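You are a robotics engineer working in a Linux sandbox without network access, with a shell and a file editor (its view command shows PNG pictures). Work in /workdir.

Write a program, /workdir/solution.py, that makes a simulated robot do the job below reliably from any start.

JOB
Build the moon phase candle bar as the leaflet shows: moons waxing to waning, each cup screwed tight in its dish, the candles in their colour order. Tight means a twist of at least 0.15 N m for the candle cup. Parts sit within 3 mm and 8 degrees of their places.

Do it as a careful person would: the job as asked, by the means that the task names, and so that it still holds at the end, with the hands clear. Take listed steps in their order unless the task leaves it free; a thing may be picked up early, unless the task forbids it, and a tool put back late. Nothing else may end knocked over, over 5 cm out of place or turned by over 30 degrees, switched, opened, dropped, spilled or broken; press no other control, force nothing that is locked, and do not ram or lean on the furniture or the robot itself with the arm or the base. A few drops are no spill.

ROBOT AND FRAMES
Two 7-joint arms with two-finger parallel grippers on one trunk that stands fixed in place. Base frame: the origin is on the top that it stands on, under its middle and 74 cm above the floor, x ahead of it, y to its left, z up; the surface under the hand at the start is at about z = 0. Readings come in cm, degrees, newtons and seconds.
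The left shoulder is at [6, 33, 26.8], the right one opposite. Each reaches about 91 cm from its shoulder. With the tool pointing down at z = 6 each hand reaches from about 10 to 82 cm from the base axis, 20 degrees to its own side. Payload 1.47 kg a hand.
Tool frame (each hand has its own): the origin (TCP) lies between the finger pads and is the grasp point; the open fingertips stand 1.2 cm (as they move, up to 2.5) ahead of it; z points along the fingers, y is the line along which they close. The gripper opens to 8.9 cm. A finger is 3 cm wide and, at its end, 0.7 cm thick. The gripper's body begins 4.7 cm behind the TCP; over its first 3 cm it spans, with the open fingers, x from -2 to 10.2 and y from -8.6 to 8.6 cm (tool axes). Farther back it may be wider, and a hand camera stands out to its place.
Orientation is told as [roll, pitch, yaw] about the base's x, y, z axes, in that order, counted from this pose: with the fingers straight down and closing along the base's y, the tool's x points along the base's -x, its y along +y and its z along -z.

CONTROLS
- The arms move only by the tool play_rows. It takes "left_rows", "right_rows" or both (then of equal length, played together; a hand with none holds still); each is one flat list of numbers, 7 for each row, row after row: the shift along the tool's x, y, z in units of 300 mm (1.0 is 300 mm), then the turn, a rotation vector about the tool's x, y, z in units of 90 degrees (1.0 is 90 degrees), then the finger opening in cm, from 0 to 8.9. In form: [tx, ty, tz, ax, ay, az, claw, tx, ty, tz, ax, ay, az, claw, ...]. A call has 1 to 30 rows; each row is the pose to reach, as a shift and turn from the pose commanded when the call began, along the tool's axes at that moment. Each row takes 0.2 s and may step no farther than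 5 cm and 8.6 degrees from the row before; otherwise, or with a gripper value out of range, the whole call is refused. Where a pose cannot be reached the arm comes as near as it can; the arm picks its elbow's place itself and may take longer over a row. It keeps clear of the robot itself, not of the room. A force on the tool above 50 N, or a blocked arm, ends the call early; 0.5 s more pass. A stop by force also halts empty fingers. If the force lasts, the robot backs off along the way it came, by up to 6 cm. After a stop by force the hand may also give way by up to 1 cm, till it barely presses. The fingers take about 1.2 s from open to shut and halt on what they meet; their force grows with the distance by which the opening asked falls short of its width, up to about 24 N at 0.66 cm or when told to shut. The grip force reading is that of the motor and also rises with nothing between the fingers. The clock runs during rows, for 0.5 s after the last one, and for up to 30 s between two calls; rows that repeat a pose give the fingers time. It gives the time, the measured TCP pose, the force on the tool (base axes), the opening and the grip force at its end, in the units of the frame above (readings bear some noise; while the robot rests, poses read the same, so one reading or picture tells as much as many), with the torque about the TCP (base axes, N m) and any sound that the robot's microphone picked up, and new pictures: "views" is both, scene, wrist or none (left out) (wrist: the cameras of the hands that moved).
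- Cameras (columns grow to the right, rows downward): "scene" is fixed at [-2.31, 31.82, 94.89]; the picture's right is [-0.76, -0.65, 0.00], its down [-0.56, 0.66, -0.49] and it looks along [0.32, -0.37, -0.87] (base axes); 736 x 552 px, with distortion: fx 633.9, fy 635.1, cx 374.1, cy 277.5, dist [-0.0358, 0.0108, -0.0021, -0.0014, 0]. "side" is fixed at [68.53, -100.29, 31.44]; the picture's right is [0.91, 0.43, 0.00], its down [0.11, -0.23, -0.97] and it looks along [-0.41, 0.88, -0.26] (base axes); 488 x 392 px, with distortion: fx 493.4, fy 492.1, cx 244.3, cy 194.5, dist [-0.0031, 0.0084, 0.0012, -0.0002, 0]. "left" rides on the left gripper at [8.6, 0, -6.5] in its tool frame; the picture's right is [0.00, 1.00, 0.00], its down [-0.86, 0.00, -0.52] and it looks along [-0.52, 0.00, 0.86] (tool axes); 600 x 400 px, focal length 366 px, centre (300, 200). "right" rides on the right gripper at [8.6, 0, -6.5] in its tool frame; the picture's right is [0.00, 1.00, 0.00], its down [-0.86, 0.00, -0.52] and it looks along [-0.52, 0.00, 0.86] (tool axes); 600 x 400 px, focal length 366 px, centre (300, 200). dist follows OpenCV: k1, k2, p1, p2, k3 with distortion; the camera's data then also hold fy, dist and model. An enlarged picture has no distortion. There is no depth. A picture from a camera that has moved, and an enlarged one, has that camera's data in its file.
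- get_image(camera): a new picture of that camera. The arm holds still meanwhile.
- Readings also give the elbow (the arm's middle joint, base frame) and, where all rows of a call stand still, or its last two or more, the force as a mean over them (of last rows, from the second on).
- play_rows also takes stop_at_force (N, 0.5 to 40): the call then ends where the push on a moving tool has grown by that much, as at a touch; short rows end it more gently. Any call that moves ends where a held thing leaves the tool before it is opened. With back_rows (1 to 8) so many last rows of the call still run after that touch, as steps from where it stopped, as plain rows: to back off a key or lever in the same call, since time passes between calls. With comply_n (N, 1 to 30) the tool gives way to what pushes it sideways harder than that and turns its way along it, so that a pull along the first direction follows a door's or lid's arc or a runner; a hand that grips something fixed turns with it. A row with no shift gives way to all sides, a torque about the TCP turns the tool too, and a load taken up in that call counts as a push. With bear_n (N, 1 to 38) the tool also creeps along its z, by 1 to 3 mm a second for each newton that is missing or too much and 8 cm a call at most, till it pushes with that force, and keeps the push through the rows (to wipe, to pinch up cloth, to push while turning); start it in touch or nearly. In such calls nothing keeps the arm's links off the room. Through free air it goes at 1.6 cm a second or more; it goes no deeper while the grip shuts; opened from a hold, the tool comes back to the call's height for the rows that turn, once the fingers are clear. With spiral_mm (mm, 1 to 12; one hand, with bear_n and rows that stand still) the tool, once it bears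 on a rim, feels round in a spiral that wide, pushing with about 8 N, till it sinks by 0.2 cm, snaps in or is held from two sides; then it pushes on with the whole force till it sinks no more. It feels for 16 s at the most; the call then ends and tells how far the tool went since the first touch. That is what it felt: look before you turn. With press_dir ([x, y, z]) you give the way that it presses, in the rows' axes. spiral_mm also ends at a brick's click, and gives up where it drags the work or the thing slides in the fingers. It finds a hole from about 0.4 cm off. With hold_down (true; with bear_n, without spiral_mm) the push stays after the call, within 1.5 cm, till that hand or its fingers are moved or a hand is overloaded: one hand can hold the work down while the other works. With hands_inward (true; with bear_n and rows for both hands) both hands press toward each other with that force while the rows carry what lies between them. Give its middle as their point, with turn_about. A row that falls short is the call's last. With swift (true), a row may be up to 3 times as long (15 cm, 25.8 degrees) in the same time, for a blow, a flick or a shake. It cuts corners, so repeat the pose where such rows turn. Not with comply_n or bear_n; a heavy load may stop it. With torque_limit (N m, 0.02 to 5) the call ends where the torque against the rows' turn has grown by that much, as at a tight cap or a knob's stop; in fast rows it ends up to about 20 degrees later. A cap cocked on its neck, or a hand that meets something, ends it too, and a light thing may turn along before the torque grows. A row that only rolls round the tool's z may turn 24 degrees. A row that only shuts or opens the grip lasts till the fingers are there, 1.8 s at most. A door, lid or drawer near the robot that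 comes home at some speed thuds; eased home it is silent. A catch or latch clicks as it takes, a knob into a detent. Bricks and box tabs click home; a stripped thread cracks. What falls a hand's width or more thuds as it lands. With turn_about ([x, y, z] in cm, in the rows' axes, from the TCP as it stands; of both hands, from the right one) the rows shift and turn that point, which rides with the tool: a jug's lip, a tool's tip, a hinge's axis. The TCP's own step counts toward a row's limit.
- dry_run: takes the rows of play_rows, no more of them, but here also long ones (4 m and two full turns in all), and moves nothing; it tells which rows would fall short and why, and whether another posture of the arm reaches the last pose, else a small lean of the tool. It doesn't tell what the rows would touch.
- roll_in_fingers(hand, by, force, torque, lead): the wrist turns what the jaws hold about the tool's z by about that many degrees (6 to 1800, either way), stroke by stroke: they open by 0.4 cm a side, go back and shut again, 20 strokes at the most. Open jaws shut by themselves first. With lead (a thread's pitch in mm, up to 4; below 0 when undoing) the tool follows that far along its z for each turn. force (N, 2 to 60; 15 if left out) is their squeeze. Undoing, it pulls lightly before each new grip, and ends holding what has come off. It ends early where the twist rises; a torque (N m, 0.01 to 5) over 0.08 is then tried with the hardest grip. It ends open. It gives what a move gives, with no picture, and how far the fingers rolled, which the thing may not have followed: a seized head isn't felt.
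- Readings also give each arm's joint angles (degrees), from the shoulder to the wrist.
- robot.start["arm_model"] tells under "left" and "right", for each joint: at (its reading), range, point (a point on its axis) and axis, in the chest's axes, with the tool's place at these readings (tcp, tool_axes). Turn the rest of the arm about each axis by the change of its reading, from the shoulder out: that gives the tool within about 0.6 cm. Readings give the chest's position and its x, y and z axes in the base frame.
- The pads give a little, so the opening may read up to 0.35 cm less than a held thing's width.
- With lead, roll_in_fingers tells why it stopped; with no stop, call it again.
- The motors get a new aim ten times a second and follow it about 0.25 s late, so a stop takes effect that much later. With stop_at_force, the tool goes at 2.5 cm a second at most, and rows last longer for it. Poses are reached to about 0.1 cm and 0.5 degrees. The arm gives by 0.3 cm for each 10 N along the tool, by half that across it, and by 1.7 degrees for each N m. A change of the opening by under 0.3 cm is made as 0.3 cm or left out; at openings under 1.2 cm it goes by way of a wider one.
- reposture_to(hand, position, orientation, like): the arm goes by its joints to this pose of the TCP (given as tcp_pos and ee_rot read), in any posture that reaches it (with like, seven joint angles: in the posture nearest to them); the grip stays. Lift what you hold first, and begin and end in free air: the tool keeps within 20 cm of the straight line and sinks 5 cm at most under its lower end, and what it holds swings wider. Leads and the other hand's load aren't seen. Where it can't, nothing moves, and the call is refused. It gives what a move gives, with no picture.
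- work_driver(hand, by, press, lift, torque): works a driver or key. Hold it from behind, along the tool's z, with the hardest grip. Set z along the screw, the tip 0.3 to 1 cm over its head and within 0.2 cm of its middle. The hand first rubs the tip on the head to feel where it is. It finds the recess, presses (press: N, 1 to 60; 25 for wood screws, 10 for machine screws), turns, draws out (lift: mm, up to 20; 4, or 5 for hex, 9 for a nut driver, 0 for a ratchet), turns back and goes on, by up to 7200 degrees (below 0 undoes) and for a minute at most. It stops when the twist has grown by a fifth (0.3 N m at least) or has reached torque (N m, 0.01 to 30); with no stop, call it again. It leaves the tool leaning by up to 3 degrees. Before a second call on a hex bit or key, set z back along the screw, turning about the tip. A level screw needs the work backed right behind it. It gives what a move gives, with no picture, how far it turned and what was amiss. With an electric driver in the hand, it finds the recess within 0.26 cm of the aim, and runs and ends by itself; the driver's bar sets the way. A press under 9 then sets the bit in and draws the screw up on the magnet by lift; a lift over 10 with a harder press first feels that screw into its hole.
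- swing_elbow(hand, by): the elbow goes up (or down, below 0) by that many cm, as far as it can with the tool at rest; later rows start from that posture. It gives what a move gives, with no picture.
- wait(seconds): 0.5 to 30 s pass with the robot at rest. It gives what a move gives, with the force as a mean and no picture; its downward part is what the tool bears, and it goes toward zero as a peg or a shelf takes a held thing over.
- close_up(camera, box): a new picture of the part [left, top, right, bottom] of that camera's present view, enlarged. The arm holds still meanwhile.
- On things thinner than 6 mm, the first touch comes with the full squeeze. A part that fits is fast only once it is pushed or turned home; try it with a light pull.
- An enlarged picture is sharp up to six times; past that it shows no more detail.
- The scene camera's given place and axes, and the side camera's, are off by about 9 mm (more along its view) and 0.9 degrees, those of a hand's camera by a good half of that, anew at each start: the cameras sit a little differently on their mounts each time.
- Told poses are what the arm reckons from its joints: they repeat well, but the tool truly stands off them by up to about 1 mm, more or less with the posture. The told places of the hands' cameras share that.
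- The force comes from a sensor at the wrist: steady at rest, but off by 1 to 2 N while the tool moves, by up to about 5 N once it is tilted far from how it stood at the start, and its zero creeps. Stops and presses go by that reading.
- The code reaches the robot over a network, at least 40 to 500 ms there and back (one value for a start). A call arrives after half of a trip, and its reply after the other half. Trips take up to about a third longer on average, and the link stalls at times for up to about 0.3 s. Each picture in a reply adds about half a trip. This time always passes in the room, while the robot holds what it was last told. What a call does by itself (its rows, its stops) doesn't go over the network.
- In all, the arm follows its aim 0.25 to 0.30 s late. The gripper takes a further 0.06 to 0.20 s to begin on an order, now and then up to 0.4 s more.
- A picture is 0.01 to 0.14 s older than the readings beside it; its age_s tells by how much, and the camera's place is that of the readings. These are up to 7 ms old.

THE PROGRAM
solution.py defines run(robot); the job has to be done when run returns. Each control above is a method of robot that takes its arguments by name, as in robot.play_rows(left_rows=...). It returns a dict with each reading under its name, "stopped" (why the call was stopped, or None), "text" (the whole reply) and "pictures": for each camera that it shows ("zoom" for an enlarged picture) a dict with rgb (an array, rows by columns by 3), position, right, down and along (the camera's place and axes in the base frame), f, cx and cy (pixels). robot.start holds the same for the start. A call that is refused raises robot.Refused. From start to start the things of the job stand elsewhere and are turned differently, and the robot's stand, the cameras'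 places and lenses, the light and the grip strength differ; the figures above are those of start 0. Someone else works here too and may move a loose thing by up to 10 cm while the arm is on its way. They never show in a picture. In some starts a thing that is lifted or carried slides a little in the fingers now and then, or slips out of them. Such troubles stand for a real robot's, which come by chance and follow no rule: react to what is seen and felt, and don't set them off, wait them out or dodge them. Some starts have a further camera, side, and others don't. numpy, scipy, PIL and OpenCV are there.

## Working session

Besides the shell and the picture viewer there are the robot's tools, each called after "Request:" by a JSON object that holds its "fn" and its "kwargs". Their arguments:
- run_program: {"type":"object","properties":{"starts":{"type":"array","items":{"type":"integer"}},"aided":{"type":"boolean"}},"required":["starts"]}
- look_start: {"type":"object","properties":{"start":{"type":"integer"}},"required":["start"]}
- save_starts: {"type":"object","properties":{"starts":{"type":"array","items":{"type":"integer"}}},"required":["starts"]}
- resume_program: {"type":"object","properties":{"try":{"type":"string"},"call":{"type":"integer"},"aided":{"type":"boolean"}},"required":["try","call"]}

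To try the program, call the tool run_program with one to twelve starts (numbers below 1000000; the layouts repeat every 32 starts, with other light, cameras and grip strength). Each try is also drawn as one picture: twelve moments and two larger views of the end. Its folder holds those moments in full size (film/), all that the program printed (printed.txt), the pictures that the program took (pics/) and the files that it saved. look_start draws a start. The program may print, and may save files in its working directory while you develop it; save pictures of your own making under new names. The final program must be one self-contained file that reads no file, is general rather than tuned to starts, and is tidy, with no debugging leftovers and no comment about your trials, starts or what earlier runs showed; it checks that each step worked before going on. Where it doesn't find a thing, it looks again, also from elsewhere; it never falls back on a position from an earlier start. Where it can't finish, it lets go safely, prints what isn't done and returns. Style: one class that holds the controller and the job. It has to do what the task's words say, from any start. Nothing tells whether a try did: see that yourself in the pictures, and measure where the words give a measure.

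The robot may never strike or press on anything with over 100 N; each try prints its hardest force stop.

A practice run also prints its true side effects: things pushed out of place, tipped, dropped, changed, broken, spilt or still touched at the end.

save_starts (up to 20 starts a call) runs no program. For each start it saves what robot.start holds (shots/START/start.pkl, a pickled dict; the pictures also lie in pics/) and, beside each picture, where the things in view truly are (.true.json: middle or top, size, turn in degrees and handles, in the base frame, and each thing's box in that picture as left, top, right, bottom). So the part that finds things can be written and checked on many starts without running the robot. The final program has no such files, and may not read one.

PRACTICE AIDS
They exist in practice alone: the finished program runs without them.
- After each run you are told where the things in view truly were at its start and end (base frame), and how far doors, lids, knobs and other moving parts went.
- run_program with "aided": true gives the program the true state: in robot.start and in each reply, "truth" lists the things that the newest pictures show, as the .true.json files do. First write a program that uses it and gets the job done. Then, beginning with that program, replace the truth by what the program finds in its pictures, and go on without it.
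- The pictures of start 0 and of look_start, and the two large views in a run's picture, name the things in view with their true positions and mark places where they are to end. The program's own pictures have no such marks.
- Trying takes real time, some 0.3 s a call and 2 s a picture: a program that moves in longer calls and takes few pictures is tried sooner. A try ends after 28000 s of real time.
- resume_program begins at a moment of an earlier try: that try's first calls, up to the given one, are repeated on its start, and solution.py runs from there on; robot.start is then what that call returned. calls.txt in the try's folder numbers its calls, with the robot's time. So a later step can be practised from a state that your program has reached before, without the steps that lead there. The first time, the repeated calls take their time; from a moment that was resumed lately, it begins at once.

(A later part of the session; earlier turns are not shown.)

```bash
cd /workdir; cat src/f_job.py
```

```text
    # ------------------------------------------------------------------ planning a transfer

    @staticmethod
    def grasps(part):
        """Families of tool poses that take the part; within a family it comes to sit alike in the hand."""
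        width, axis = WIDTHS[part.kind], part.pose[:3, 2]
        if not standing(part):
            for tilt, yaw, along in [(55, 180, 0.94), (-35, 0, 0.94), (45, 180, 1.05), (-45, 0, 1.05), (-25, 0, 0.94),
                                     *product((0, 25, -25), (0, 180), [0])]:
                point = apply(part.pose, [0, 0, along])
                yield 0.5 * (abs(tilt) == 25), [pinch(point, bearing(axis) + yaw, tilt, width, point[2] - width / 2 + 0.1)]
        elif axis[2] < 0:
            for tilt, yaw in (55, 180), (-35, 0), (45, 180), (-45, 0):
                hold = turn(y=-90) @ pinch(np.array([1.0, 0, 0]), yaw, tilt, width, 0.1 - width / 2)
                yield 0, [shift(*part.pose[:3, 3]) @ turn(z=azimuth) @ hold for azimuth in range(0, 360, 15)]
        else:
            point = apply(part.pose, [{'crescent': 1, 'half': 1, 'gibbous': 0.6}.get(part.sort, 0), 0, 0])
            yaw = bearing(part.pose[:3, 0])
            families = [[yaw], [yaw + 180]] if part.kind == 'moon' else [range(0, 360, 15)]
            for (rank, (height, floor)), tilt, azimuths in product(enumerate(HOLDS[part.kind]), (0, 20, -20, 38, -38), families):
                yield 2 * rank + 0.05 * abs(tilt), [pinch(point + height * UP, azimuth, tilt, width, point[2] + floor) for azimuth in azimuths]

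    @staticmethod
    def in_hand(part, grasp):
        """The part in the tool's frame; a round one is given the turn that lays its y along the tool's."""
        pose = inverse(grasp) @ part.pose
        return moved(part, pose if part.kind == 'moon' else pose @ turn(z=bearing(pose[1]) - 90))

    def plan_setting(self, arm, load, goals, screwed):
        """The cost, the posture above and the tool pose for setting a load down at the handiest goal."""
        seats = [goal @ inverse(load.pose) for goal in goals]
        seats = [seat for seat in seats if seat[2, 2] < (-0.999 if screwed else -0.35)]
        if not seats:
            return np.inf, None, None
        routes = [[shift(z=HOVER) @ seat, seat @ shift(z=-HOVER)] + [seat @ turn(z=roll) for roll in (-120, -60) if screwed] + [seat]
                  for seat in seats]
        costs, postures = self.plan(arm, routes, WIDTHS[load.kind] + SPARE)
        return costs.min(), postures[costs.argmin()], seats[costs.argmin()]

    def plan_transfer(self, arms, part, goals, screwed=False):
        """The cheapest way for one of the arms to take the part to one of the goal poses."""
        best = SimpleNamespace(cost=np.inf)
        for (penalty, grasps), arm in product(self.grasps(part), arms):
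            extra = penalty + 0.5 * arm.parked
            if extra >= best.cost:
                continue
            routes = [[grasp @ shift(z=-HOVER), shift(z=HOVER) @ grasp, grasp] for grasp in grasps]
            costs, postures = self.plan(arm, routes, WIDTHS[part.kind] + SPARE)
            grasp, cost = grasps[costs.argmin()], costs.min() + extra
            if cost < best.cost:
                cost += self.plan_setting(arm, self.in_hand(part, grasp), goals, screwed)[0]
            if cost < best.cost:
                best = SimpleNamespace(cost=cost, arm=arm, grasp=grasp, posture=postures[costs.argmin()], goals=goals)
        return best

    @staticmethod
    def variants(part):
        """The poses that differ only by the part's symmetry."""
        step = 15 if part.kind != 'moon' else 180 if part.sort == 'full' else 360
        return [yawed(part.pose, yaw) for yaw in range(0, 360, step)]

    def free_spots(self, near):
        """Roomy places on the table, the handier first."""
        points = lattice((4, 60), (-60, 60), (0, 0), 2)
        room = self.levels[0][1][self.cells(points)]
        reaches = np.linalg.norm(points[:, None, :2] - [arm.shoulder[:2] for arm in self.arms], axis=2)
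        costs = (np.maximum(0, 9 - room) + 0.2 * np.maximum(0, 28 - reaches.min(1))
                 + 0.05 * np.linalg.norm(points[:, None] - near, axis=2).sum(1))
        spots = []
        for index in np.argsort(costs):
            if room[index] > 3.5 and len(spots) < 20 and all(np.linalg.norm(points[index] - spot) > 7 for spot in spots):
                spots.append(points[index])
        return [shift(*spot) for spot in spots]

    def plan_staging(self, part, target):
        """A transfer to a free spot: upright if it can then go on to its target, else lying where there is more room."""
        spots, options = self.free_spots([middle(part), middle(target)]), []
        for spot in spots:
            staged = moved(part, spot @ shift(z=1.55 * (part.kind == 'cup')))
            transfer = self.plan_transfer(self.arms, part, self.variants(staged))
            if transfer.cost < np.inf:
                transfer.cost += self.plan_transfer(self.arms, staged, self.variants(target), part.kind == 'cup').cost
                options.append(transfer)
            if sum(option.cost < np.inf for option in options) == 3:
                break
        for spot in spots[:6] if part.kind == 'cup' and not options else []:
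            lying = [spot @ shift(z=1.2) @ turn(z=yaw) @ turn(y=90) for yaw in range(0, 360, 30)]
            routes = [[next(self.grasps(moved(part, pose)))[1][0]] for pose in lying]
            costs = np.min([self.plan(arm, routes, WIDTHS['cup'] + SPARE)[0] for arm in self.arms], 0)
            goals = [pose @ turn(z=roll) for pose, cost in zip(lying, costs) if cost < costs.min() + 1 for roll in (0, 180)]
            options.append(self.plan_transfer(self.arms, part, goals))
            options[-1].cost += costs.min()
        return min(options, key=lambda option: option.cost, default=SimpleNamespace(cost=np.inf))

    # ------------------------------------------------------------------ handling

    def check_hold(self, arm):
        if abs(self.width(arm) - WIDTHS[arm.load.kind]) > 0.4:
            kind, arm.load = arm.load.kind, None
            raise Setback(f'the {kind} is not in the hand')

    def take(self, part, transfer):
        """Looks at the part once more from above, grips it and lifts it."""
        arm, hold = transfer.arm, inverse(part.pose) @ transfer.grasp
        self.grip(arm, WIDTHS[part.kind] + SPARE)
        self.travel(arm, transfer.grasp @ shift(z=-HOVER), transfer.posture, then=transfer.grasp)
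        found = self.sight([self.look(arm)], [part], 1.5, (3,) if part.kind == 'moon' or not standing(part) else ())
        if part.kind == 'moon':
            found.pose = found.pose @ shift(x=(inverse(found.pose) @ part.pose)[0, 3])
        grasp = found.pose @ hold
        self.misses.append((arm, transfer.posture))
        if self.move(arm, grasp @ shift(z=0.5 - HOVER), 1.0) or self.move(arm, grasp, 0.5, stop_at_force=5):
            raise Setback(f'the hand met something on its way to the {part.kind}')
        self.grip(arm, max(0.0, WIDTHS[part.kind] - 0.8))
        arm.load, arm.source = self.in_hand(found, grasp), found
        self.check_hold(arm)
        self.misses.pop()
        self.parts = [other for other in self.parts if other is not part]
        self.rise(arm, HOVER, step=0.7)
        self.check_hold(arm)

    def carry(self, arm, goals, screwed=False):
        """Brings the load over the handiest goal and gives the tool pose that sets it down there."""
        def attempt():
            cost, posture, seat = self.plan_setting(arm, arm.load, goals, screwed)
            if cost == np.inf:
                raise Setback(f'the {arm.load.kind} cannot be set down there')
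            self.travel(arm, shift(z=HOVER) @ seat, posture, then=seat)
            return seat

        seat = self.insist(attempt)
        self.check_hold(arm)
        return seat

    def height_over(self, arm, seat):
        self.check_hold(arm)
        return self.pose(arm)[2, 3] - seat[2, 3]

    def lower(self, arm, seat, depth):
        """Lowers the load till it touches; tells how far above the seat it stays."""
        if not self.move(arm, shift(z=depth + 0.5) @ seat, 0.5, stop_at_force=5):
            self.move(arm, shift(z=-0.5) @ seat, 0.15, stop_at_force=3)
        return self.height_over(arm, seat)

    def press(self, arm, seat, **options):
        """Pushes the load straight down; tells how far above the seat it stays."""
        self.move(arm, arm.aim, hold=4, bear_n=8, press_dir=(-arm.aim[2, :3]).tolist(), **options)
        arm.aim = self.pose(arm)
        return self.height_over(arm, seat)

    def insert(self, arm, seat, spiral):
        """Lowers the load into its place, feeling round for the way in if it lands on the rim; tells whether it went in.

        A load that has slid in the fingers keeps the tool high even when it is in. For a cup, only screwing can tell.
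        """
        depth = DEPTHS[arm.load.kind]
        height, highest = self.lower(arm, seat, depth), 0.65 * depth
        if 0.15 < height < depth + 1:
            height = self.press(arm, seat)
        if highest < height < depth + 1:
            highest = depth + 1 if arm.load.kind == 'cup' else max(depth - 0.25, height - depth / 2)
            height = self.press(arm, seat, spiral_mm=spiral)
        if height > highest:
            self.rise(arm, HOVER - height, step=0.7)
        return height <= highest

    def release(self, arm):
        self.grip(arm, WIDTHS[arm.load.kind] + SPARE)
        arm.load = None

    def withdraw(self, arm):
        self.move(arm, arm.aim @ shift(z=-HOVER), 1.0)

    def screw_tight(self, arm):
        """Turns the cup on its stud till the twist rises at the thread's end; if it does not, the cup is lifted off again."""
        start, rolled, twisted = arm.aim, 0.0, False
        self.grip(arm, WIDTHS['cup'] + SPARE)
        for _ in range(6):
            if not twisted and rolled < 1600:
                reply = self.call('roll_in_fingers', hand=arm.name, by=1700 - rolled, force=20, torque=TWIST, lead=1.0)
                rolled, twisted = rolled + abs(reply['fingers rolled']), 'twist' in (reply['stopped'] or '')
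        if twisted and rolled < 600:
            self.call('roll_in_fingers', hand=arm.name, by=-rolled - 180, force=20, torque=2 * TWIST, lead=-1.0)
        arm.aim = self.pose(arm)
        if twisted and rolled >= 600:
            return True
        self.grip(arm, WIDTHS['cup'] + SPARE)
        self.move(arm, start)
        self.grip(arm, WIDTHS['cup'] - 0.8)
        if self.rise(arm, HOVER, step=0.3, stop_at_force=6):
            self.release(arm)
            raise Setback('the cup neither tightens nor comes off')
        self.check_hold(arm)
        return False

    def stage(self, part, transfer):
        """Moves a part to a free spot."""
        arm = transfer.arm
        self.take(part, transfer)
        seat = self.carry(arm, transfer.goals)
        if self.lower(arm, seat, 0.5) > 1.0:
            self.rise(arm, HOVER, step=0.7)
            raise Setback('the spot is not free')
        vars(part).update(pose=seat @ arm.load.pose, known=False)
        self.parts.append(part)
        self.release(arm)
        self.withdraw(arm)

    def put_back(self, arm):
        """Returns the load to where it was taken from or, failing that, lowers it till it rests on something."""
        self.check_hold(arm)
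        part = arm.source
        try:
            seat = self.carry(arm, self.variants(part))
            if part.kind in ('dish', 'cup') or not any(self.insert(arm, seat, spiral) for spiral in (4, 8)):
                self.lower(arm, seat, DEPTHS[part.kind])
        except Setback:
            if arm.load:
                self.rise(arm, -self.pose(arm)[2, 3], step=1.5, stop_at_force=4)
        if arm.load:
            self.release(arm)

    def fit(self, arm, key):
        """Puts the load in its place on the bar."""
        kind, screwed = key[0], key[0] == 'cup'
        for spiral in (3, 5, 8):
            seat = inverse(self.bar) @ self.carry(arm, self.variants(self.target(key)), screwed)
            self.sight_bar([self.look(arm)])
            if self.insert(arm, shift(z=THREAD * screwed) @ self.bar @ seat, spiral) and (not screwed or self.screw_tight(arm)):
                self.release(arm)
                return self.withdraw(arm)
        raise Setback(f'the {kind} does not go into its place')

    # ------------------------------------------------------------------ the job

    def target(self, key):
        return moved(PLACES[key], self.bar @ PLACES[key].pose)

    def shows(self, views, key):
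        """Whether one of the views shows the part in its place."""
        return any(self.rate([view], self.target(key), 0.3).score > 0.42 for view in views)

    def confirm(self, arm, key):
        """Counts a place as done if the part is seen in it, from above or else from a side."""
        self.done.add(key)
        self.map_obstacles()
        for side in (0, -90, 90):
            with suppress(Setback):
                azimuths = bearing(self.bar[:3, 0]) + side + np.array([-30, 0, 30])
                view = self.peer(arm, self.target(key), azimuths) if side else self.look(arm)
                with suppress(Setback):
                    self.sight_bar([view])
                if self.shows([view], key):
                    return
        self.done.remove(key)
        raise Setback(f'the {key[0]} is not in its place')

    def choose(self, key):
        """The loose part for a place: of the right sort, and as far left or right among its like as the place is."""
        target = self.target(key)
        rivals = [self.target(other) for other in PLACES if other not in self.done and (other[0], PLACES[other].sort) == (key[0], target.sort)]
        rank = sum(rival.pose[1, 3] < target.pose[1, 3] - 0.1 for rival in rivals)
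        while True:
            alike = [part for part in self.parts if (part.kind, part.sort) == (target.kind, target.sort)]
            alike = alike or [part for part in self.parts if part.kind == target.kind == 'moon' and not part.known]
            if not alike:
                raise Setback(f'no {target.kind} for this place is in sight')
            part = sorted(alike, key=lambda part: part.pose[1, 3])[min(rank, len(alike) - 1)]
            self.inspect(part)
            if part.sort == target.sort:
                return part

    def fetch(self, part, target):
        """Takes the part so that it can go to its target and gives the arm; if there is no such way, stages it."""
        self.map_obstacles(part)
        transfer = self.plan_transfer(self.arms, part, self.variants(target), part.kind == 'cup')
        if transfer.cost < np.inf:
            self.take(part, transfer)
            return transfer.arm
        if part.kind in ('dish', 'cup'):
            transfer = self.plan_staging(part, target)
        if transfer.cost == np.inf:
            raise Setback(f'no way was found to bring the {part.kind} to its place')
        return self.stage(part, transfer)

    def place(self, key):
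        part = self.choose(key)
        for _ in range(4):
            self.inspect(part)
            arm = self.insist(lambda: self.fetch(part, self.target(key)))
            if arm:
                self.fit(arm, key)
                return self.confirm(arm, key)
        raise Setback(f'the {part.kind} could not be brought within reach')

    def recover(self):
        """Brings the hands up, empty."""
        self.map_obstacles()
        for arm in self.arms:
            with suppress(Setback):
                if arm.load:
                    self.put_back(arm)
            arm.load = None
            if self.pose(arm)[2, 3] < 20:
                self.grip(arm, min(8.9, max(arm.claw, self.width(arm) + SPARE)))
                self.withdraw(arm)

    def achieve(self, key):
        """Tries for a place; after a setback, everything is looked at afresh."""
        for _ in range(5):
            if key in self.done or self.patience == 0:
                break
            try:
                if self.stale:
                    self.survey()
                self.stale = False
                self.place(key)
            except Setback as setback:
                print(f'{key[0]} {key[1] + 1}: {setback}')
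                self.stale, self.patience = True, self.patience - 1
                self.recover()
        self.misses = []

    def review(self):
        """Looks the bar over and strikes off what is no longer in its place."""
        self.map_obstacles()
        views = self.circle_bar(min(self.arms, key=lambda arm: arm.parked))
        self.sight_bar(self.best_views(views, self.bar[:3, 3], 3))
        for key in list(self.done):
            if key[0] in ('moon', 'candle') and not self.shows(views, key):
                self.done.remove(key)
                self.stale = True

    def build(self):
        self.get_bearings()
        for _ in range(2):
            for kind, index in PLACES:
                if kind not in BENEATH or (BENEATH[kind], index) in self.done:
                    self.achieve((kind, index))
            with suppress(Setback):
                self.review()
            if len(self.done) == len(PLACES):
                break

    def finish(self):
        """Clears the hands away and says what is not done."""
        self.recover()
        for arm in self.arms:
            with suppress(Setback):
                if not arm.parked:
                    self.park(arm)
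        missing = [f'{kind} {index + 1}' for kind, index in PLACES if (kind, index) not in self.done]
        print('Not done: ' + ', '.join(missing) if missing else 'The candle bar is built.')

    def run(self):
        try:
            self.build()
        except (Setback, self.robot.Refused) as reason:
            print(f'Giving up: {reason}')
        self.finish()


def run(robot):
    CandleBar(robot).run()
```

```bash
cd /workdir; cat src/c_vision.py src/d_stock.py
```

```text
    # ------------------------------------------------------------------ pictures

    def look(self, arm):
        picture = self.call('get_image', camera=arm.name)['pictures'][arm.name]
        return self.make_view(arm, picture, self.pose(arm), self.width(arm))

    def make_view(self, arm, picture, tool, opening):
        self.view_count += 1
        view = SimpleNamespace(arm=arm, tool=tool, opening=opening, load=arm.load, rgb=picture['rgb'], f=picture['f'],
                               centre=np.array([picture['cx'], picture['cy']]) - 0.5, number=self.view_count)
        return self.unmasked(view)

    @staticmethod
    def camera(view):
        return view.tool @ view.arm.mount

    def project(self, view, points, camera=None):
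        seen = apply(inverse(self.camera(view) if camera is None else camera), points)
        return view.f * seen[..., :2] / np.maximum(seen[..., 2:], 0.01) + view.centre

    def locate(self, view, pixel, height):
        """Where the ray through a pixel meets that height."""
        camera = self.camera(view)
        ray = camera[:3, :3] @ [*(pixel - view.centre), view.f]
        return camera[:3, 3] + ray * (height - camera[2, 3]) / ray[2]

    @staticmethod
    def chroma(view):
        """Red and blue against green, as logarithms."""
        logs = np.log(cv2.GaussianBlur(view.rgb.astype(np.float32), (0, 0), 0.8) + 4)
        return logs[..., 0] - logs[..., 1], logs[..., 2] - logs[..., 1]

    def learn_table_colour(self, arm, views):
        red, blue = np.concatenate([np.array(self.chroma(view))[:, :260] for view in views], 1)
        counts, reds, blues = np.histogram2d(red.ravel(), blue.ravel(), [np.arange(0.08, 0.5, 0.01), np.arange(-0.18, 0.2, 0.01)])
        i, j = np.unravel_index(cv2.GaussianBlur(counts, (0, 0), 2).argmax(), counts.shape)
        arm.table_colour = np.float32([reds[i], blues[j]])

    def feature(self, view, name):
        """How much each pixel looks like that, from 0 to 1; colours are taken relative to the table's."""
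        key = view.number, name
        if key not in self.features:
            red, blue = np.array(self.chroma(view)) - view.arm.table_colour[:, None, None]
            light = cv2.GaussianBlur(view.rgb.astype(np.float32).mean(2), (0, 0), 0.6) / 255
            makers = {
                'table': lambda: ramp(red, -0.14, -0.08) * ramp(red, 0.32, 0.24) * ramp(abs(blue), 0.14, 0.07),
                'grey': lambda: ramp(red, -0.04, -0.18) * ramp(red, -0.45, -0.35) * ramp(abs(blue), 0.25, 0.15),
                'wood': lambda: ramp(light, 0.55, 0.4) * ramp(blue, -0.02, -0.1) * ramp(blue, -0.6, -0.45),
                'gold': lambda: ramp(blue, -0.4, -0.8) * ramp(red, -0.35, -0.2) * ramp(red, 0.7, 0.5),
                'brass': lambda: ramp(blue, -0.15, -0.55) * ramp(red, -0.35, -0.2),
                'yellow': lambda: ramp(blue, -0.55, -1.1) * ramp(red, -0.35, -0.2) * ramp(red, 0.3, 0.15),
                'green': lambda: ramp(red, -0.2, -0.5) * ramp(blue, 0.1, -0.1),
                'red': lambda: ramp(red, 0.3, 0.8),
                'blue': lambda: ramp(blue, 0.08, 0.35),
                'dark': lambda: 1 - 2 * light,
                'light': lambda: 2 * light}
            self.features = dict(list(self.features.items())[-35:])
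            self.features[key] = makers[name]().astype(np.float32)
        return self.features[key]

    def render(self, view, pose, shape, size=None, corner=(0, 0)):
        """The silhouette of a shape, which is a list of convex pieces."""
        mask = np.zeros(view.rgb.shape[:2] if size is None else size, np.uint8)
        to_camera = inverse(self.camera(view)) @ pose
        for piece in shape:
            points = apply(to_camera, piece)
            if points[:, 2].min() > 1:
                pixels = np.clip(view.f * points[:, :2] / points[:, 2:] + view.centre - corner, -4000, 4000)
                cv2.fillConvexPoly(mask, cv2.convexHull(np.int32(np.rint(16 * pixels))), 1, cv2.LINE_8, 4)
        return mask

    def unmasked(self, view):
        """The view with all pixels counted as visible that the robot does not cover."""
        hidden = self.render(view, view.tool, [lattice(*box, 1000) for box in finger_boxes(view.opening)])
        slack = 41 if view.arm.mount is CAMERA_MOUNT else 9
        hidden = cv2.dilate(hidden, np.ones((slack, slack))) | self.render(view, np.eye(4), self.uprights)
        return SimpleNamespace(**{**vars(view), 'visible': 1 - hidden})

    def cover(self, view, parts):
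        """The pixels that these parts take up, with a margin."""
        mask = np.zeros(view.rgb.shape[:2], np.uint8)
        for part in parts:
            mask |= self.render(view, part.pose, part.body)
        return cv2.dilate(mask, np.ones((9, 9)))

    def masked(self, view, parts=()):
        """The view without the pixels of these parts and of the hand's load."""
        held = [moved(view.load, view.tool @ view.load.pose)] if view.load else []
        return SimpleNamespace(**{**vars(view), 'visible': view.visible * (1 - self.cover(view, [*parts, *held]))})

    @staticmethod
    def sample(image, pixels):
        pixels = np.float32(np.clip(pixels, -100, 2000))
        return cv2.remap(np.asarray(image, np.float32), pixels[..., 0], pixels[..., 1], cv2.INTER_LINEAR, borderValue=0)

    def mosaic(self, views, name, height, known=()):
        """A feature on the map's cells at that height, as the mean over the views; known parts count as bare table."""
        rows, columns = np.indices(MAP_SHAPE)
        points = np.float32(np.dstack([MAP_ORIGIN[0] + CELL * rows, MAP_ORIGIN[1] + CELL * columns, np.ones(MAP_SHAPE)]))
        total, count = np.zeros(MAP_SHAPE, np.float32), np.zeros(MAP_SHAPE, np.float32)
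        for view in views:
            seen = cv2.transform(points, (inverse(self.camera(view)) @ shift(z=height - 1))[:3])
            pixels = view.f * seen[..., :2] / np.maximum(seen[..., 2:], 0.01) + np.float32(view.centre)
            weight = self.sample(view.visible, pixels)
            image = np.where(self.cover(view, known), np.float32(name == 'table'), self.feature(view, name))
            total += weight * self.sample(image, pixels)
            count += weight
        return total / np.maximum(count, 1)

    # ------------------------------------------------------------------ fitting shapes

    def edge_marks(self, view, pose, piece, name, reach):
        """Points on a convex piece's outline, the pixels where the picture shows them, and the outline's normals."""
        corners = self.project(view, apply(pose, piece))
        order = cv2.convexHull(np.float32(corners), returnPoints=False)[:, 0]
        starts, ends = piece[order], piece[np.roll(order, -1)]
        ways = corners[np.roll(order, -1)] - corners[order]
        lengths = np.linalg.norm(ways, axis=1) + 1e-9
        travelled = np.r_[0, np.cumsum(np.minimum(lengths, 3000))]
        spots = np.arange(1.5, travelled[-1], max(3, travelled[-1] / 200))
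        side = np.searchsorted(travelled, spots) - 1
        share = (spots - travelled[side]) / np.diff(travelled)[side]
        points = starts[side] + share[:, None] * (ends - starts)[side]
        normals = (ways[:, ::-1] * [1, -1] / lengths[:, None])[side]
        pixels = self.project(view, apply(pose, points))
        steps = np.arange(-reach - 1, reach + 1.01, 0.5)
        across = pixels[:, None] + steps[:, None] * normals[:, None]
        if not len(points):
            return points, pixels, normals, np.zeros(0, bool)
        profile = self.sample(self.feature(view, name), across)
        drop = profile[:, :-4] - profile[:, 4:]
        peak = drop[:, 1:-1].argmax(1) + 1
        before, top, after = (drop[np.arange(len(peak)), peak + i] for i in (-1, 0, 1))
        offset = steps[peak + 2] + 0.25 * np.clip((before - after) / (before - 2 * top + after - 1e-6), -2, 2)
        shown = (self.sample(view.visible, across).min(1) > 0.9) & (apply(pose, points)[:, 2] > 0.03)
        sharp = (top > (0.06 if name in ('dark', 'light') else 0.15)) & (top >= before) & (top >= after)
        return points[shown], (pixels + offset[:, None] * normals)[shown], normals[shown], sharp[shown]

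    def align(self, views, pose, pieces, reaches, slack=(1, 1, 0, 0, 0, 10), calibrate=False):
        """Fits a pose to the edges of (piece, feature) pairs; gives it and the share of the edges that agree.

        slack bounds the shifts and turns along the pose's axes. With calibrate, the camera's mount is fitted too.
        """
        arm = views[0].arm
        slack = np.r_[slack, np.repeat([0.5, 0.15], 3) * calibrate]
        free = np.flatnonzero(slack)
        start, mount, state = pose, arm.mount, np.zeros(len(free))

        def changed(values):
            change = np.zeros(12)
            change[free] = values
            return start @ shift(*change[:3]) @ turn(*change[3:6]), mount @ shift(*change[6:9]) @ turn(*change[9:])

        def misfits(values, marks):
            moved, mounted = changed(values)
            return np.concatenate([((self.project(view, apply(moved, points), view.tool @ mounted if calibrate else None)
                                     - pixels) * normals).sum(1) for view, (points, pixels, normals) in zip(views, marks)])

        for reach in reaches:
            found = [[np.concatenate(column) for column in
                      zip(*[self.edge_marks(view, pose, piece, name, reach) for piece, name in pieces])] for view in views]
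            marks = [[column[each[3]] for column in each[:3]] for each in found]
            state = least_squares(lambda values: np.r_[misfits(values, marks), values / slack[free]], state,
                                  loss='cauchy' if reach < 4 else 'soft_l1', f_scale=0.25 * reach, max_nfev=8).x
            pose = changed(state)[0]
            if calibrate:
                arm.mount = changed(state)[1]
        return pose, (abs(misfits(state, marks)) < 1.2).sum() / max(30, sum(len(each[3]) for each in found))

    def match(self, view, pose, shape, name, radius):
        """Slides a shape over the picture, up to that far; gives the best contrast (0 to 1) and the pose there."""
        points = apply(pose, np.vstack(shape))
        middle, pixels = points.mean(0), self.project(view, points)
        scale = view.f / np.linalg.norm(middle - self.camera(view)[:3, 3])
        rim, reach = max(2, round(0.35 * scale)), round(radius * scale)
        corner = np.floor(pixels.min(0)).astype(int) - rim - 2
        size = np.ceil(pixels.max(0)).astype(int) + rim + 3 - corner
        if size.max() > 700 or abs(corner).max() > 900:
            return 0.0, pose
        inside = self.render(view, pose, shape, size[::-1], corner)
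        outside = cv2.dilate(inside, cv2.getStructuringElement(cv2.MORPH_ELLIPSE, (2 * rim + 1,) * 2)) - inside
        window = np.float32([[1, 0, reach - corner[0]], [0, 1, reach - corner[1]]])
        seen, image = (cv2.warpAffine(each, window, tuple(int(n) for n in size + 2 * reach), flags=cv2.INTER_NEAREST)
                       for each in (view.visible, self.feature(view, name)))
        seen = np.float32(seen)
        within, beside = (cv2.matchTemplate(image * seen, mask, cv2.TM_CCORR)
                          / np.maximum(cv2.matchTemplate(seen, mask, cv2.TM_CCORR), least * mask.sum() + 1)
                          for mask, least in ((np.float32(inside), 0.6), (np.float32(outside), 0.3)))
        _, score, _, best = cv2.minMaxLoc(within - beside)
        moved = self.locate(view, self.project(view, middle) + best - reach, middle[2])
        return score, shift(*(moved - middle)) @ pose

    # ------------------------------------------------------------------ the bar and the cameras

    def bar_pieces(self):
        pieces = [(BAR, 'dark')]
        pieces += [(apply(slot, SLOT_HOLE), 'dark') for i, slot in enumerate(SLOTS) if ('moon', i) not in self.done]
        pieces += [(apply(stud, STUD), 'gold') for i, stud in enumerate(STUDS) if ('cup', i) not in self.done]
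        pieces += [(apply(stud, DISH_RIM), 'light') for i, stud in enumerate(STUDS) if ('dish', i) in self.done]
        return pieces + [(apply(PLACES[key].pose, PLACES[key].shape[0]), 'gold') for key in self.done if key[0] == 'cup']

    @staticmethod
    def spot(yaws, layers):
        """The flat pose at which (map, region) pairs agree best; a region tells which local x, y belong to it."""
        offsets = np.dstack([*(np.indices((101, 101)) - 49.5) * 2 * CELL, np.zeros((101, 101))])
        best = 0.0, np.eye(4)
        for yaw in yaws:
            x, y, _ = apply(turn(z=-yaw), offsets).transpose(2, 0, 1)
            response = np.mean([cv2.filter2D(chart[::2, ::2], -1, np.float32(region(x, y) / region(x, y).sum()))
                                for chart, region in layers], 0)
            _, score, _, (column, row) = cv2.minMaxLoc(response)
            if score > best[0]:
                best = score, shift(*MAP_ORIGIN + 2 * CELL * np.array([row, column]) - CELL) @ turn(z=yaw)
        return best

    def spot_bar(self, views):
        """A dark oblong with the table round it; it may come out turned end for end."""
        contrast = self.mosaic(views, 'wood', BAR_TOP) - self.mosaic(views, 'table', BAR_TOP)
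        return self.spot(range(0, 180, 2), [
            (contrast, lambda x, y: (abs(x) < 21) & (abs(y) < 5.8)),
            (-contrast, lambda x, y: abs(np.maximum(abs(x) - 21, abs(y) - 5.8) - 1) < 1)])

    def spot_leaflet(self, views):
        """The middle of the leaflet's lower edge, with x pointing the way it leans."""
        contrast = self.mosaic(views, 'grey', 0) - self.mosaic(views, 'table', 0)
        return self.spot(range(-60, 61, 2), [
            (contrast, lambda x, y: (abs(x - 2) < 2) & (abs(y) < 21)),
            (-contrast, lambda x, y: (abs(x + 1) < 1) & (abs(y) < 21)),
            (-contrast, lambda x, y: (abs(x - 1) < 1) & (abs(abs(y) - 22) < 1))])

    def orient_bar(self, views, pose):
        """Of the two ways round, the one that puts the slots on the dark spots."""
        def darkness(candidate):
            spots = apply(candidate, [slot[:3, 3] for slot in SLOTS])[None]
            total = 0.0
            for view in views:
                pixels = self.project(view, spots)
                light = self.feature(view, 'light')
                hollow = cv2.morphologyEx(light, cv2.MORPH_BLACKHAT, np.ones((25, 25)))
                total += (self.sample(cv2.dilate(hollow, np.ones((9, 9))), pixels) * self.sample(view.visible, pixels)).sum()
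            return total

        return max(pose, pose @ turn(z=180), key=darkness)

    def calibrate(self, views, pose):
        """Fits the mount of the camera that took these views, and the bar's pose with it."""
        pose, _ = self.align(views, pose, self.bar_pieces()[:1], (30, 18, 10, 6), (3, 3, 0, 0, 0, 10), True)
        return self.align(views, self.orient_bar(views, pose), self.bar_pieces(), (6, 4, 3, 2, 2), calibrate=True)

    # ------------------------------------------------------------------ finding the parts

    def peaks(self, views, name, heights, radius, least, ground=1.0):
        """Places where a feature stands out in a round patch at these heights; the ground map weighs them."""
        chart = np.mean([self.mosaic(views, name, height, self.parts + self.placed()) for height in heights], 0)
        distance = CELL * np.hypot(*np.indices((41, 41)) - 20)
        patch, ring = distance <= radius, abs(distance - radius - 1.2) < 0.6
        response = cv2.filter2D(chart, -1, np.float32(patch / patch.sum() - ring / ring.sum()))
        self.paint(response, apply(self.leaflet, lattice((0, 60), (-21, 21), (0, 0), 60)), 0)
        tops = (response * ground > least) & (response >= cv2.dilate(response, np.uint8(distance <= 2)))
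        return [shift(*MAP_ORIGIN + CELL * cell) for cell in np.argwhere(tops)]

    def best_views(self, views, point, count=5):
        """The nearest views that show the surroundings of a point."""
        def rank(view):
            shown = self.sample(view.visible, self.project(view, point + circle(2.0)[None])).mean()
            return np.linalg.norm(self.camera(view)[:3, 3] - point) / (shown ** 3 + 1e-6)

        return [view for view in sorted(views, key=rank)[:count] if rank(view) < 130]

    def rate(self, views, part, radius):
        """The part moved to where the views show it best, with the mean contrast as its score."""
        scores, poses = zip(*[self.match(view, part.pose, part.shape, part.colour, radius) for view in views])
        found = moved(part, np.average(poses, 0, np.maximum(scores, 0.01) ** 2))
        found.score = np.mean(scores)
        return found

    def recognise(self, views, guesses, radius, yaws=()):
        """The guess that the views bear out best, after turning the better ones by the yaws, one after another."""
        rated = sorted((self.rate(views, guess, radius) for guess in guesses), key=lambda part: -part.score)
        for yaw in yaws:
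            rated = [max([self.rate(views, moved(part, yawed(part.pose, angle)), 0.4) for angle in (0, -yaw, yaw)],
                         key=lambda part: part.score) for part in rated[:3]]
        return max(rated, key=lambda part: part.score)

    def lacking(self, kind, sort=None):
        """How many such parts are still wanted that are neither in a hand nor in the stock."""
        def count(parts):
            return sum(part.kind == kind and sort in (None, part.sort) for part in parts if part)

        return count(PLACES.values()) - count(self.placed() + self.parts + [arm.load for arm in self.arms])

    def adopt(self, views, spots, guesses, yaws=(), least=0.42):
        """Tries the guesses at each spot and adds the clearest finds to the stock, as far as they are wanted."""
        found = []
        for spot in spots:
            rivals = [moved(guess, spot @ guess.pose) for guess in guesses]
            near = self.best_views(views, middle(rivals[0]))
            if near:
                found.append(self.recognise(near, rivals, 1.0, yaws))
        for part in sorted(found, key=lambda part: -part.score):
            apart = all(np.linalg.norm(middle(part) - middle(other)) > 2.3 for other in self.parts + self.placed())
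            if part.score > least and apart and self.lacking(part.kind, part.sort if part.kind == 'candle' else None) > 0:
                self.parts.append(part)

    def take_stock(self, views):
        """Finds the loose parts, and maps whatever else is not bare table."""
        self.parts = []
        bare = cv2.blur(self.mosaic(views, 'table', RACK_TOP), (17, 17))
        for colour in COLOURS:
            if self.lacking('candle', colour):
                spots = self.peaks(views, colour, [3, 6, 9], 0.6, 0.25, bare < 0.4)
                self.adopt(views, spots, [make_part('candle', colour, shift(z=0.6))])
        if self.lacking('moon'):
            guesses = [make_part('moon', phase, shift(z=RACK_TOP) @ turn(z=yaw) @ shift(x=-lean))
                       for phase, lean in zip(PHASES, (1.0, 0.8, 0.4, 0)) for yaw in range(0, 360, 30)]
            self.adopt(views, self.peaks(views, 'gold', [2.5, 4, 5.5], 0.9, 0.12, bare < 0.4), guesses, (10, 4))
        if self.lacking('cup'):
            self.adopt(views, self.peaks(views, 'gold', [1.2], 1.2, 0.2), self.cup_guesses(np.eye(4)), (7,), 0.5)
        if self.lacking('dish'):
            self.adopt(views, self.peaks(views, 'grey', [1.1], 2.5, 0.3), [make_part('dish', None, np.eye(4))], least=0.6)
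        self.map_clutter(views)

    def map_clutter(self, views):
        """What is not seen to be bare table counts as high as a box, but as low as a rack round racked parts."""
        bar = SimpleNamespace(pose=self.bar, body=[BAR])
        leaflet = SimpleNamespace(pose=self.leaflet, body=[np.vstack([lattice((0, 20), (-21, 21), (0, 0), 50),
                                                                      lattice((16, 16), (-21, 21), (29, 29), 50)])])
        bare = self.mosaic(views, 'table', 1.0, self.parts + self.placed() + [bar, leaflet])
        self.paint(bare, apply(self.bar, block(44, 14, 0, 0)), 1)
        heights = np.full(MAP_SHAPE, 4.6, np.float32)
        for part in self.parts:
            if part.kind in ('moon', 'candle') and standing(part):
                self.paint(heights, apply(part.pose, circle(5.5)), BAR_TOP)
                self.paint(bare, apply(part.pose, block(6, 4.6, 0, 0) if part.kind == 'moon' else circle(2.6)), 0)
        self.clutter = heights * cv2.morphologyEx(np.uint8(bare < 0.4), cv2.MORPH_OPEN, np.ones((3, 3)))
        self.map_obstacles()
```

```bash
cd /workdir; cat src/e_survey.py; cat dev/log.py; cat tmp/short.py; cat off.py; cat lg.sh; cat res.py; ls runs | tail -15
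```

```text
    # ------------------------------------------------------------------ looking round

    def look_from(self, arm, choices):
        """One view for each (poses, penalties) pair of which the arm can reach a pose."""
        views = []
        for poses, penalties in choices:
            try:
                self.go(arm, poses, penalties)
                views.append(self.look(arm))
            except Setback:
                continue
        return views

    def sweep(self, arm):
        """Views from high up, all round the arm's column; no two sweeps running look from the same places."""
        arm.sweeps += 1
        stations = [(95, 34), (60, 46), (28, 36), (0, 48), (-30, 40), (-65, 38)]
        if arm.sweeps % 2 == 0:
            stations = [(115, 40), (75, 33), (42, 50), (10, 35), (-20, 52), (-50, 34)]
        if not arm.parked:
            stations.reverse()
        return self.look_from(arm, [([self.around(arm, heading + aside, reach, 42, 18) for aside in (0, -8, 8)], [0, 1, 1])
                                    for heading, reach in stations])

    def circle_bar(self, arm):
        """Views of the bar from all sides and from two heights."""
        places, outward = np.arange(-18, 19, 6), bearing(self.bar[:3, 3] - arm.shoulder)
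        return self.look_from(arm, [([hand_pose(apply(self.bar, [x, 0, (15, 26)[k % 2]]), outward + 45 * k - 157) for x in places],
                                     0.05 * abs(places - (-12, 12, 12, -12)[k % 4])) for k in range(8)])

    def get_bearings(self):
        """Finds the bar and the leaflet, calibrates the hand cameras and takes stock."""
        self.clutter[:] = 15
        self.clutter[self.cells([52, 0])[0]:] = 30
        self.map_obstacles()
        self.park(self.arms[1])
        views = []
        for _ in range(3):
            for arm in self.arms:
                views += self.sweep(arm)
                self.learn_table_colour(arm, [view for view in views if view.arm is arm])
            (bar_score, bar), (leaflet_score, leaflet) = self.spot_bar(views), self.spot_leaflet(views)
            if min(bar_score, leaflet_score) > 0.4:
                break
        else:
            raise Setback('the bar or the leaflet is not in sight')
        self.bar, self.leaflet = bar, leaflet
        self.clutter[:] = 11.7
        self.map_obstacles()
        fits = []
        for arm in self.arms[::-1]:
            views += self.circle_bar(arm)
            fits.append(self.calibrate(self.best_views([view for view in views if view.arm is arm], self.bar[:3, 3], 11), self.bar))
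        self.bar, agreement = max(fits, key=lambda fit: fit[1])
        if agreement < 0.3:
            raise Setback('the cameras cannot be calibrated on the bar')
        views = [self.unmasked(view) for view in views]
        self.leaflet = self.spot_leaflet(views)[1]
        self.take_stock(views)

    def survey(self):
        """Looks over the whole table afresh, and once more from elsewhere if a part is missing."""
        views = []
        for _ in range(2):
            views += [view for arm in sorted(self.arms, key=lambda arm: arm.parked) for view in self.sweep(arm)]
            try:
                self.sight_bar(self.best_views(views, self.bar[:3, 3], 4))
            except Setback:
                bar = self.spot_bar(views)[1]
                bar = max(bar, bar @ turn(z=180), key=lambda pose: pose[:3, 0] @ self.bar[:3, 0])
                self.sight_bar(self.best_views(views, bar[:3, 3], 4), bar)
            self.take_stock(views)
            if not any(self.lacking(kind) for kind in WIDTHS):
                break

    def peer(self, arm, part, azimuths):
        """A slanting view of a part from one of these sides."""
        point, poses, penalties = middle(part), [], []
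        for azimuth, aside, tilt, back in product(azimuths, (0, -20, 20), (-22, -8), (10, 17)):
            poses.append(hand_pose(point, azimuth + aside, tilt) @ shift(z=-back))
            sight = np.linspace(point, (poses[-1] @ arm.mount)[:3, 3], 20)[3:]
            hidden = self.room(np.c_[sight, np.ones(len(sight))]).min() < 0
            penalties.append(3 * hidden + 0.05 * abs(aside) + 0.05 * tilt + 0.05 * back)
        self.go(arm, poses, np.array(penalties))
        return self.look(arm)

    def sight(self, views, guesses, radius, yaws=()):
        """The best of the guesses, fitted closely to the views."""
        part = self.recognise(views, guesses, radius, yaws)
        if part.score < 0.45:
            raise Setback(f'the {part.kind} is not where it was')
        outline = [np.vstack(part.shape[1:]), part.shape[0]] if part.kind == 'moon' else part.shape
        flat = shift(*part.pose[:3, 3]) @ turn(z=bearing(part.pose[:3, 1]) - 90)
        pieces = [(apply(inverse(flat) @ part.pose, piece), part.colour) for piece in outline]
        fitted, _ = self.align(views, flat, pieces, (3, 2, 2), (0.3, 0.3, 0, 0, 0, 3 * bool(yaws)))
        return moved(part, fitted @ inverse(flat) @ part.pose)

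    @staticmethod
    def cup_guesses(spot):
        poses = [shift(z=1.2) @ turn(z=yaw) @ turn(y=90) for yaw in range(0, 180, 20)] + [shift(z=1.55)]
        return [make_part('cup', None, spot @ pose) for pose in poses]

    def thread_shows(self, view, pose):
        """Whether the end of a cup that the pose's z points to has only the small hole, not the wide, dark socket."""
        centres = lattice((-0.3, 0.3), (-0.3, 0.3), (1.55, 1.55), 0.05)[:, None]
        inner, face = (np.median(self.sample(self.feature(view, 'light'), self.project(view, apply(pose, centres + circle(radius)))), 1)
                       for radius in (0.52, 0.97))
        return (inner > 0.56 * face).all()

    def inspect_cup(self, arm, cup):
        """Settles how a cup rests, from its side, and which end is the socket, from that end."""
        views = []
        for sides in ((90, 270), (0, 180), (0, 180)):
            axis = bearing(cup.pose[:3, 2]) + np.array(sides)
            views.append(self.peer(arm, cup, range(0, 360, 45) if standing(cup) else axis))
            cup = self.sight(views, self.cup_guesses(shift(*cup.pose[:2, 3])), 1.5, (7, 3))
            eye = (inverse(cup.pose) @ self.camera(views[-1]))[:3, 3]
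            if len(views) > 1 and abs(eye[2]) - 1.55 > 0.38 * np.linalg.norm(eye):
                near_end = cup.pose @ turn(y=180 * (eye[2] < 0))
                return moved(cup, near_end @ turn(y=180 * self.thread_shows(views[-1], near_end)))
        raise Setback('neither end of the cup can be seen')

    def inspect_moon(self, arm, moon):
        """Settles a moon's phase by its face."""
        view = self.peer(arm, moon, bearing(moon.pose[:3, 1]) + np.array([0, 180]))
        return self.sight([view], [make_part('moon', phase, moon.pose @ turn(z=yaw)) for phase in MOONS for yaw in (0, 180)], 1.5)

    def inspect(self, part):
        """Takes a closer look at a moon or a cup that is known only from afar."""
        if part.known or part.kind not in ('moon', 'cup'):
            return
        self.map_obstacles()
        arms = sorted(self.arms, key=lambda arm: abs(np.linalg.norm((arm.shoulder - middle(part))[:2]) - 35) + 12 * arm.parked)
        for arm in arms:
            try:
                found = self.inspect_moon(arm, part) if part.kind == 'moon' else self.inspect_cup(arm, part)
                return vars(part).update(vars(found), known=True)
            except Setback:
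                if arm is arms[-1]:
                    raise

    def sight_bar(self, views, guess=None):
        """Corrects the bar's pose; feeling for a hole may have dragged it a little."""
        guess = self.bar if guess is None else guess
        tall = [PLACES[key] for key in self.done if key[0] in ('moon', 'candle')]
        best, most = None, 0.4
        for offset in [np.zeros(3), *circle(0.5, number=6), *circle(1.0, number=10), *circle(1.6, number=14)] if views else []:
            start = guess @ shift(*offset)
            clear = [self.masked(view, [moved(part, start @ part.pose) for part in tall]) for view in views]
            bar, agreement = self.align(clear, start, self.bar_pieces(), (8, 4, 2))
            if agreement > most:
                best, most = self.align(clear, bar, self.bar_pieces()[1:], (3, 2), (0.3, 0.3, 0, 0, 0, 1))[0], agreement
            if most > 0.65:
                break
        if best is None:
            raise Setback('the bar is not where it was')
        self.bar = best


import pickle, time, sys, traceback, zlib, base64
class Dev(CandleBar):
    saved, lines, n, step, states = [], [], 0, None, {}
    def snapshot(self):
        d = {k: v for k, v in vars(self).items() if k not in ('robot', 'levels', 'truth', 'features')}
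        d['reading'] = {k: v for k, v in self.reading.items() if k not in ('pictures', 'truth')}
        self.states[self.n] = zlib.compress(pickle.dumps(d))
    def fit(self, arm, key):
        self.snapshot(); self.log('SNAP fit'); return super().fit(arm, key)
    def survey(self):
        self.snapshot(); self.log('SNAP survey'); return super().survey()
    def log(self, *a, show=False):
        s = '%d t%.0f %s ' % (self.n, self.reading['t'], self.step or '') + ' '.join(str(np.round(x, 2).tolist()) if isinstance(x, (np.ndarray, float, np.floating)) else str(x) for x in a)
        self.lines.append(s)
        if show: print(s)
    def call(self, control, **k):
        try: r = super().call(control, **k)
        except self.robot.Refused as e:
            self.log('REFUSED', control, str(e)[:150]); raise
        self.n += 1
        if r.get('truth'): self.truth = r['truth']
        if r.get('stopped'):
            h = k.get('hand') or ('left' if 'left_rows' in k else 'right')
            self.log('stopped', control, r['stopped'][:70], np.array(r[h + '_tcp_pos']), 'F', np.array(r[h + '_ft_force']), 'w', r[h + '_grip_width'])
        if 'spiral_mm' in k: self.log('spiral text', [l[:200] for l in r['text'].split('\n') if not l.startswith(('left', 'right', 'chest', 't:', 'truth'))])
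        snd = [l for l in r['text'].split('\n') if l.startswith('sound')]
        if snd: self.log(snd[0])
        if control == 'roll_in_fingers': self.log([l for l in r['text'].split('\n') if l.startswith(('fingers rolled', 'strokes'))], np.array(r[k['hand'] + '_tcp_pos']))
        return r
    def look(self, arm):
        self.truth = None
        v = super().look(arm)
        self.saved.append(dict(rgb=cv2.imencode('.png', v.rgb)[1], f=v.f, cx=v.centre[0] + .5, cy=v.centre[1] + .5, tool=v.tool, hand=arm.name, opening=v.opening,
            tag=sys._getframe(1).f_code.co_name, n=self.n, step=self.step, load=arm.load and (arm.load.kind, arm.load.sort, arm.load.pose), bar=self.bar, done=set(self.done), truth=self.truth,
            parts=[(p.kind, p.sort, p.pose) for p in self.parts]))
        return v
    def calibrate(self, views, pose):
        r = super().calibrate(views, pose); self.log('calibrated', views[0].arm.name, len(views), 'agree', r[1], r[0][:2, 3], bearing(r[0][:3, 0])); return r
    def take_stock(self, views):
        t = time.time(); super().take_stock(views)
        self.log('stock', len(views), '%.0fs' % (time.time() - t), ' '.join('%s%s(%.0f,%.0f)%d' % (p.kind[:2], (p.sort or '')[:2], *middle(p)[:2], 100 * p.score) for p in self.parts))
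    def sight(self, views, guesses, radius, yaws=()):
        try: p = super().sight(views, guesses, radius, yaws)
        except Setback: self.log('sight failed', self.recognise(views, guesses, radius, yaws).score); raise
        self.saved[-1]['found'] = (p.kind, p.sort, p.pose)
        self.log('sight', sys._getframe(1).f_code.co_name, p.kind, p.sort, p.pose[:3, 3], 'ax', p.pose[:3, 2], 'd', (p.pose - guesses[0].pose)[:2, 3], 'score', self.rate(views, p, .3).score); return p
    def sight_bar(self, views, guess=None):
        b = self.bar
        try: super().sight_bar(views, guess)
        except Setback: self.log('BAR FAILED'); raise
        d = inverse(b) @ self.bar
        self.saved[-1]['found'] = self.bar
        self.log('bar d', d[:2, 3], bearing(d[:3, 0]))
    def blocked(self, arm, joints, why):
        self.log('BLOCKED', arm.name, why, self.joints(arm).round().astype(int), '->', joints.round().astype(int)); self.snapshot(); return super().blocked(arm, joints, why)
    def press(self, arm, seat, **k):
        h = super().press(arm, seat, **k); self.log('press', k, h, 'off', (self.pose(arm) - seat)[:2, 3]); return h
    def shows(self, views, key):
        self.log('shows', key, np.array([self.rate([v], self.target(key), .3).score for v in views])); return super().shows(views, key)
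    def stage(self, part, t):
        self.log('stage to', t.goals[0][:3, 3], 'ax', t.goals[0][:3, 2]); return super().stage(part, t)
    def put_back(self, arm):
        self.log('put back'); return super().put_back(arm)
    def take(self, part, t):
        self.log('take', t.arm.name, part.kind, part.sort, 'cost', t.cost, 'tilt', np.degrees(np.arcsin(t.grasp[2, 0])), 'q', t.posture.round().astype(int))
        super().take(part, t); self.log('held w', self.width(t.arm))
        if EXTRA: self.look(t.arm)
    def lower(self, arm, seat, depth):
        h = super().lower(arm, seat, depth); self.log('lower', h, 'F', np.array(self.reading[arm.name + '_ft_force'])); return h
    def find_way(self, arm, joints):
        w = super().find_way(arm, joints)
        if len(w) > 1: self.log('vias', len(w) - 1)
        return w
    def place(self, key):
        self.step = '%s%d' % key; self.snapshot(); self.log('SNAP real %.0f' % (time.time() - T0))
        if time.time() - T0 > LIMIT: raise RuntimeError('dev limit')
        try: return super().place(key)
        except Setback as e: self.log('SETBACK', e); raise
    def review(self):
        self.step = 'review'; self.snapshot(); self.log('SNAP review'); return super().review()
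EXTRA = True
LIMIT = 6000
PATIENCE = 10
STATE = None
T0 = time.time()
def job(c): c.run()
def run(robot):
    t = time.time()
    if STATE:
        c = Dev.__new__(Dev); vars(c).update(misses=[], stale=False, features={}, view_count=0, random=np.random.default_rng(0)); vars(c).update(pickle.loads(zlib.decompress(base64.b64decode(STATE)))); c.robot = robot
        if 'left_tcp_pos' in robot.start: c.reading = robot.start
        c.map_obstacles(); c.get_bearings = lambda: None
    else: c = Dev(robot)
    c.patience = PATIENCE
    try: job(c)
    except Exception: print(traceback.format_exc()[-500:])
    print('done', len(c.done), 'calls', c.n, 't', c.reading['t'], 'real %.0f' % (time.time() - t), 'cpu %.0f' % time.process_time(), 'MB', __import__('resource').getrusage(0).ru_maxrss // 1024)
    open('log.txt', 'w').write('\n'.join(c.lines) + '\n')
    pickle.dump(dict(states=c.states, views=c.saved, mounts=[a.mount for a in c.arms], colours=[getattr(a, 'table_colour', None) for a in c.arms], leaflet=c.leaflet, clutter=c.clutter.astype(np.float16)), open('views.pkl', 'wb'))
def job(c):
    c.get_bearings()
    for kind, index in [('moon',3),('dish',0),('dish',3),('cup',0),('cup',3),('candle',0),('candle',3)]:
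        if kind not in BENEATH or (BENEATH[kind], index) in c.done: c.achieve((kind, index))
    c.review(); c.finish()
LIMIT=3000; PATIENCE=6
import glob,pickle,sys,time,os
sys.path.insert(0,'/workdir')
src=''.join(open(f).read() for f in sorted(glob.glob('/workdir/src/[a-z]_*.py')))
open('/workdir/tmp/built.py','w').write(src)
exec(compile(src,'/workdir/tmp/built.py','exec'))
from truth import truth
from vm import mont
np.set_printoptions(precision=2,suppress=True,linewidth=200)

class Fake:
    Refused=Exception
    def __init__(s,n): s.start=pickle.load(open(f'/workdir/shots/{n%32}/start.pkl','rb'))
def load(run,n):
    c=CandleBar(Fake(n)); V=[]
    for v in pickle.load(open(f'/workdir/runs/{run}_start{n}/views.pkl','rb')):
        w=c.make_view(c.arms[HANDS.index(v['hand'])],v,v['tool'],v['opening']); w.tag=v['tag']; V.append(w)
    for a in c.arms: c.learn_table_colour(a,[v for v in V if v.arm is a and v.tag=='s'])
    return c,V
def yaw(p): return bearing(p[:3,0])
def draw(c,v,pose,pieces,im=None,col=(0,255,0),sc=1):
    im=cv2.resize(v.rgb,None,fx=sc,fy=sc,interpolation=cv2.INTER_CUBIC) if im is None else im
    for p in pieces:
        p=p[0] if isinstance(p,tuple) else p
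        uv=np.clip((c.project(v,apply(pose,p))+.5)*sc-.5,-4000,4000)
        cv2.polylines(im,[cv2.convexHull(np.int32(uv*16))],True,col,1,cv2.LINE_AA,4)
    return im
def load2(run,n,tags=None):
    D=pickle.load(open(f'/workdir/runs/{run}_start{n}/views.pkl','rb')); c=CandleBar(Fake(n if n%32<22 else 0)); V=[]
    for a,m,col in zip(c.arms,D['mounts'],D['colours']): a.mount,a.table_colour=m,col
    c.leaflet=D['leaflet']; c.clutter=D['clutter'].astype(np.float32)
    for v in D['views']:
        if tags and v['tag'] not in tags: continue
        v=dict(v,rgb=cv2.imdecode(v['rgb'],1)); w=c.make_view(c.arms[HANDS.index(v['hand'])],v,v['tool'],v['opening'])
        w.load=v['load'] and make_part(*v['load'])
        for k in ('tag','n','step','bar','done','truth','parts'): setattr(w,k,v[k])
        w.found=v.get('found'); V.append(w)
    return c,V
def marks(c,v,pose,pieces,reach,im,sc):
    for p,name in pieces:
        pts,px,nm,sh=c.edge_marks(v,pose,p,name,reach)
        for u,s in zip(px,sh): cv2.circle(im,tuple(int(x) for x in (u+.5)*sc),1,(255,255,0) if s else (255,0,0),-1)
    return im
import zlib,re
def state(run,n,call,D=None):
    D=D or pickle.load(open(f'/workdir/runs/{run}_start{n}/views.pkl','rb'))
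    c=CandleBar.__new__(CandleBar); c.misses=[]; c.features={}; c.view_count=0; c.random=np.random.default_rng(0); vars(c).update(pickle.loads(zlib.decompress(D['states'][call]))); c.robot=Fake(0); c.map_obstacles(); return c
def loglines(run,n): return open(f'/workdir/runs/{run}_start{n}/log.txt').read().split('\n')
def desc(P): return '(%.0f,%.0f,%.0f az%.0f t%.0f)'%(*P[:3,3],bearing(P[:3,0]+1e-9*P[:3,2]),np.degrees(np.arcsin(P[2,0])))
#!/bin/bash
# usage: lg.sh run start step-regex
grep -E " ($3) " runs/$1_start$2/log.txt | grep -v "the force on the tool changed\|SNAP fit\|REFUSED" | sed 's/stopped play_rows stopped in row//; s/ None / /; s/inspect_/i_/; s/, /,/g' | cut -c1-${4:-170}
# usage: res.py run start call [job file]
import sys,pickle,base64,subprocess
D=pickle.load(open(f'/workdir/runs/{sys.argv[1]}_start{sys.argv[2]}/views.pkl','rb'))
s=open('/workdir/dev/log.py').read()+'\nSTATE = %r\n'%base64.b64encode(D['states'][int(sys.argv[3])]).decode()
if len(sys.argv)>4: s+=open(sys.argv[4]).read()
open('/workdir/tmp/tail.py','w').write(s); subprocess.run(['/workdir/build.sh','tmp/tail.py'])
026_start0
027_start0
028_start0
029_start0
030_start17
031_start11
031_start12
031_start13
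031_start14
031_start15
031_start16
031_start18
031_start19
031_start20
031_start21
```

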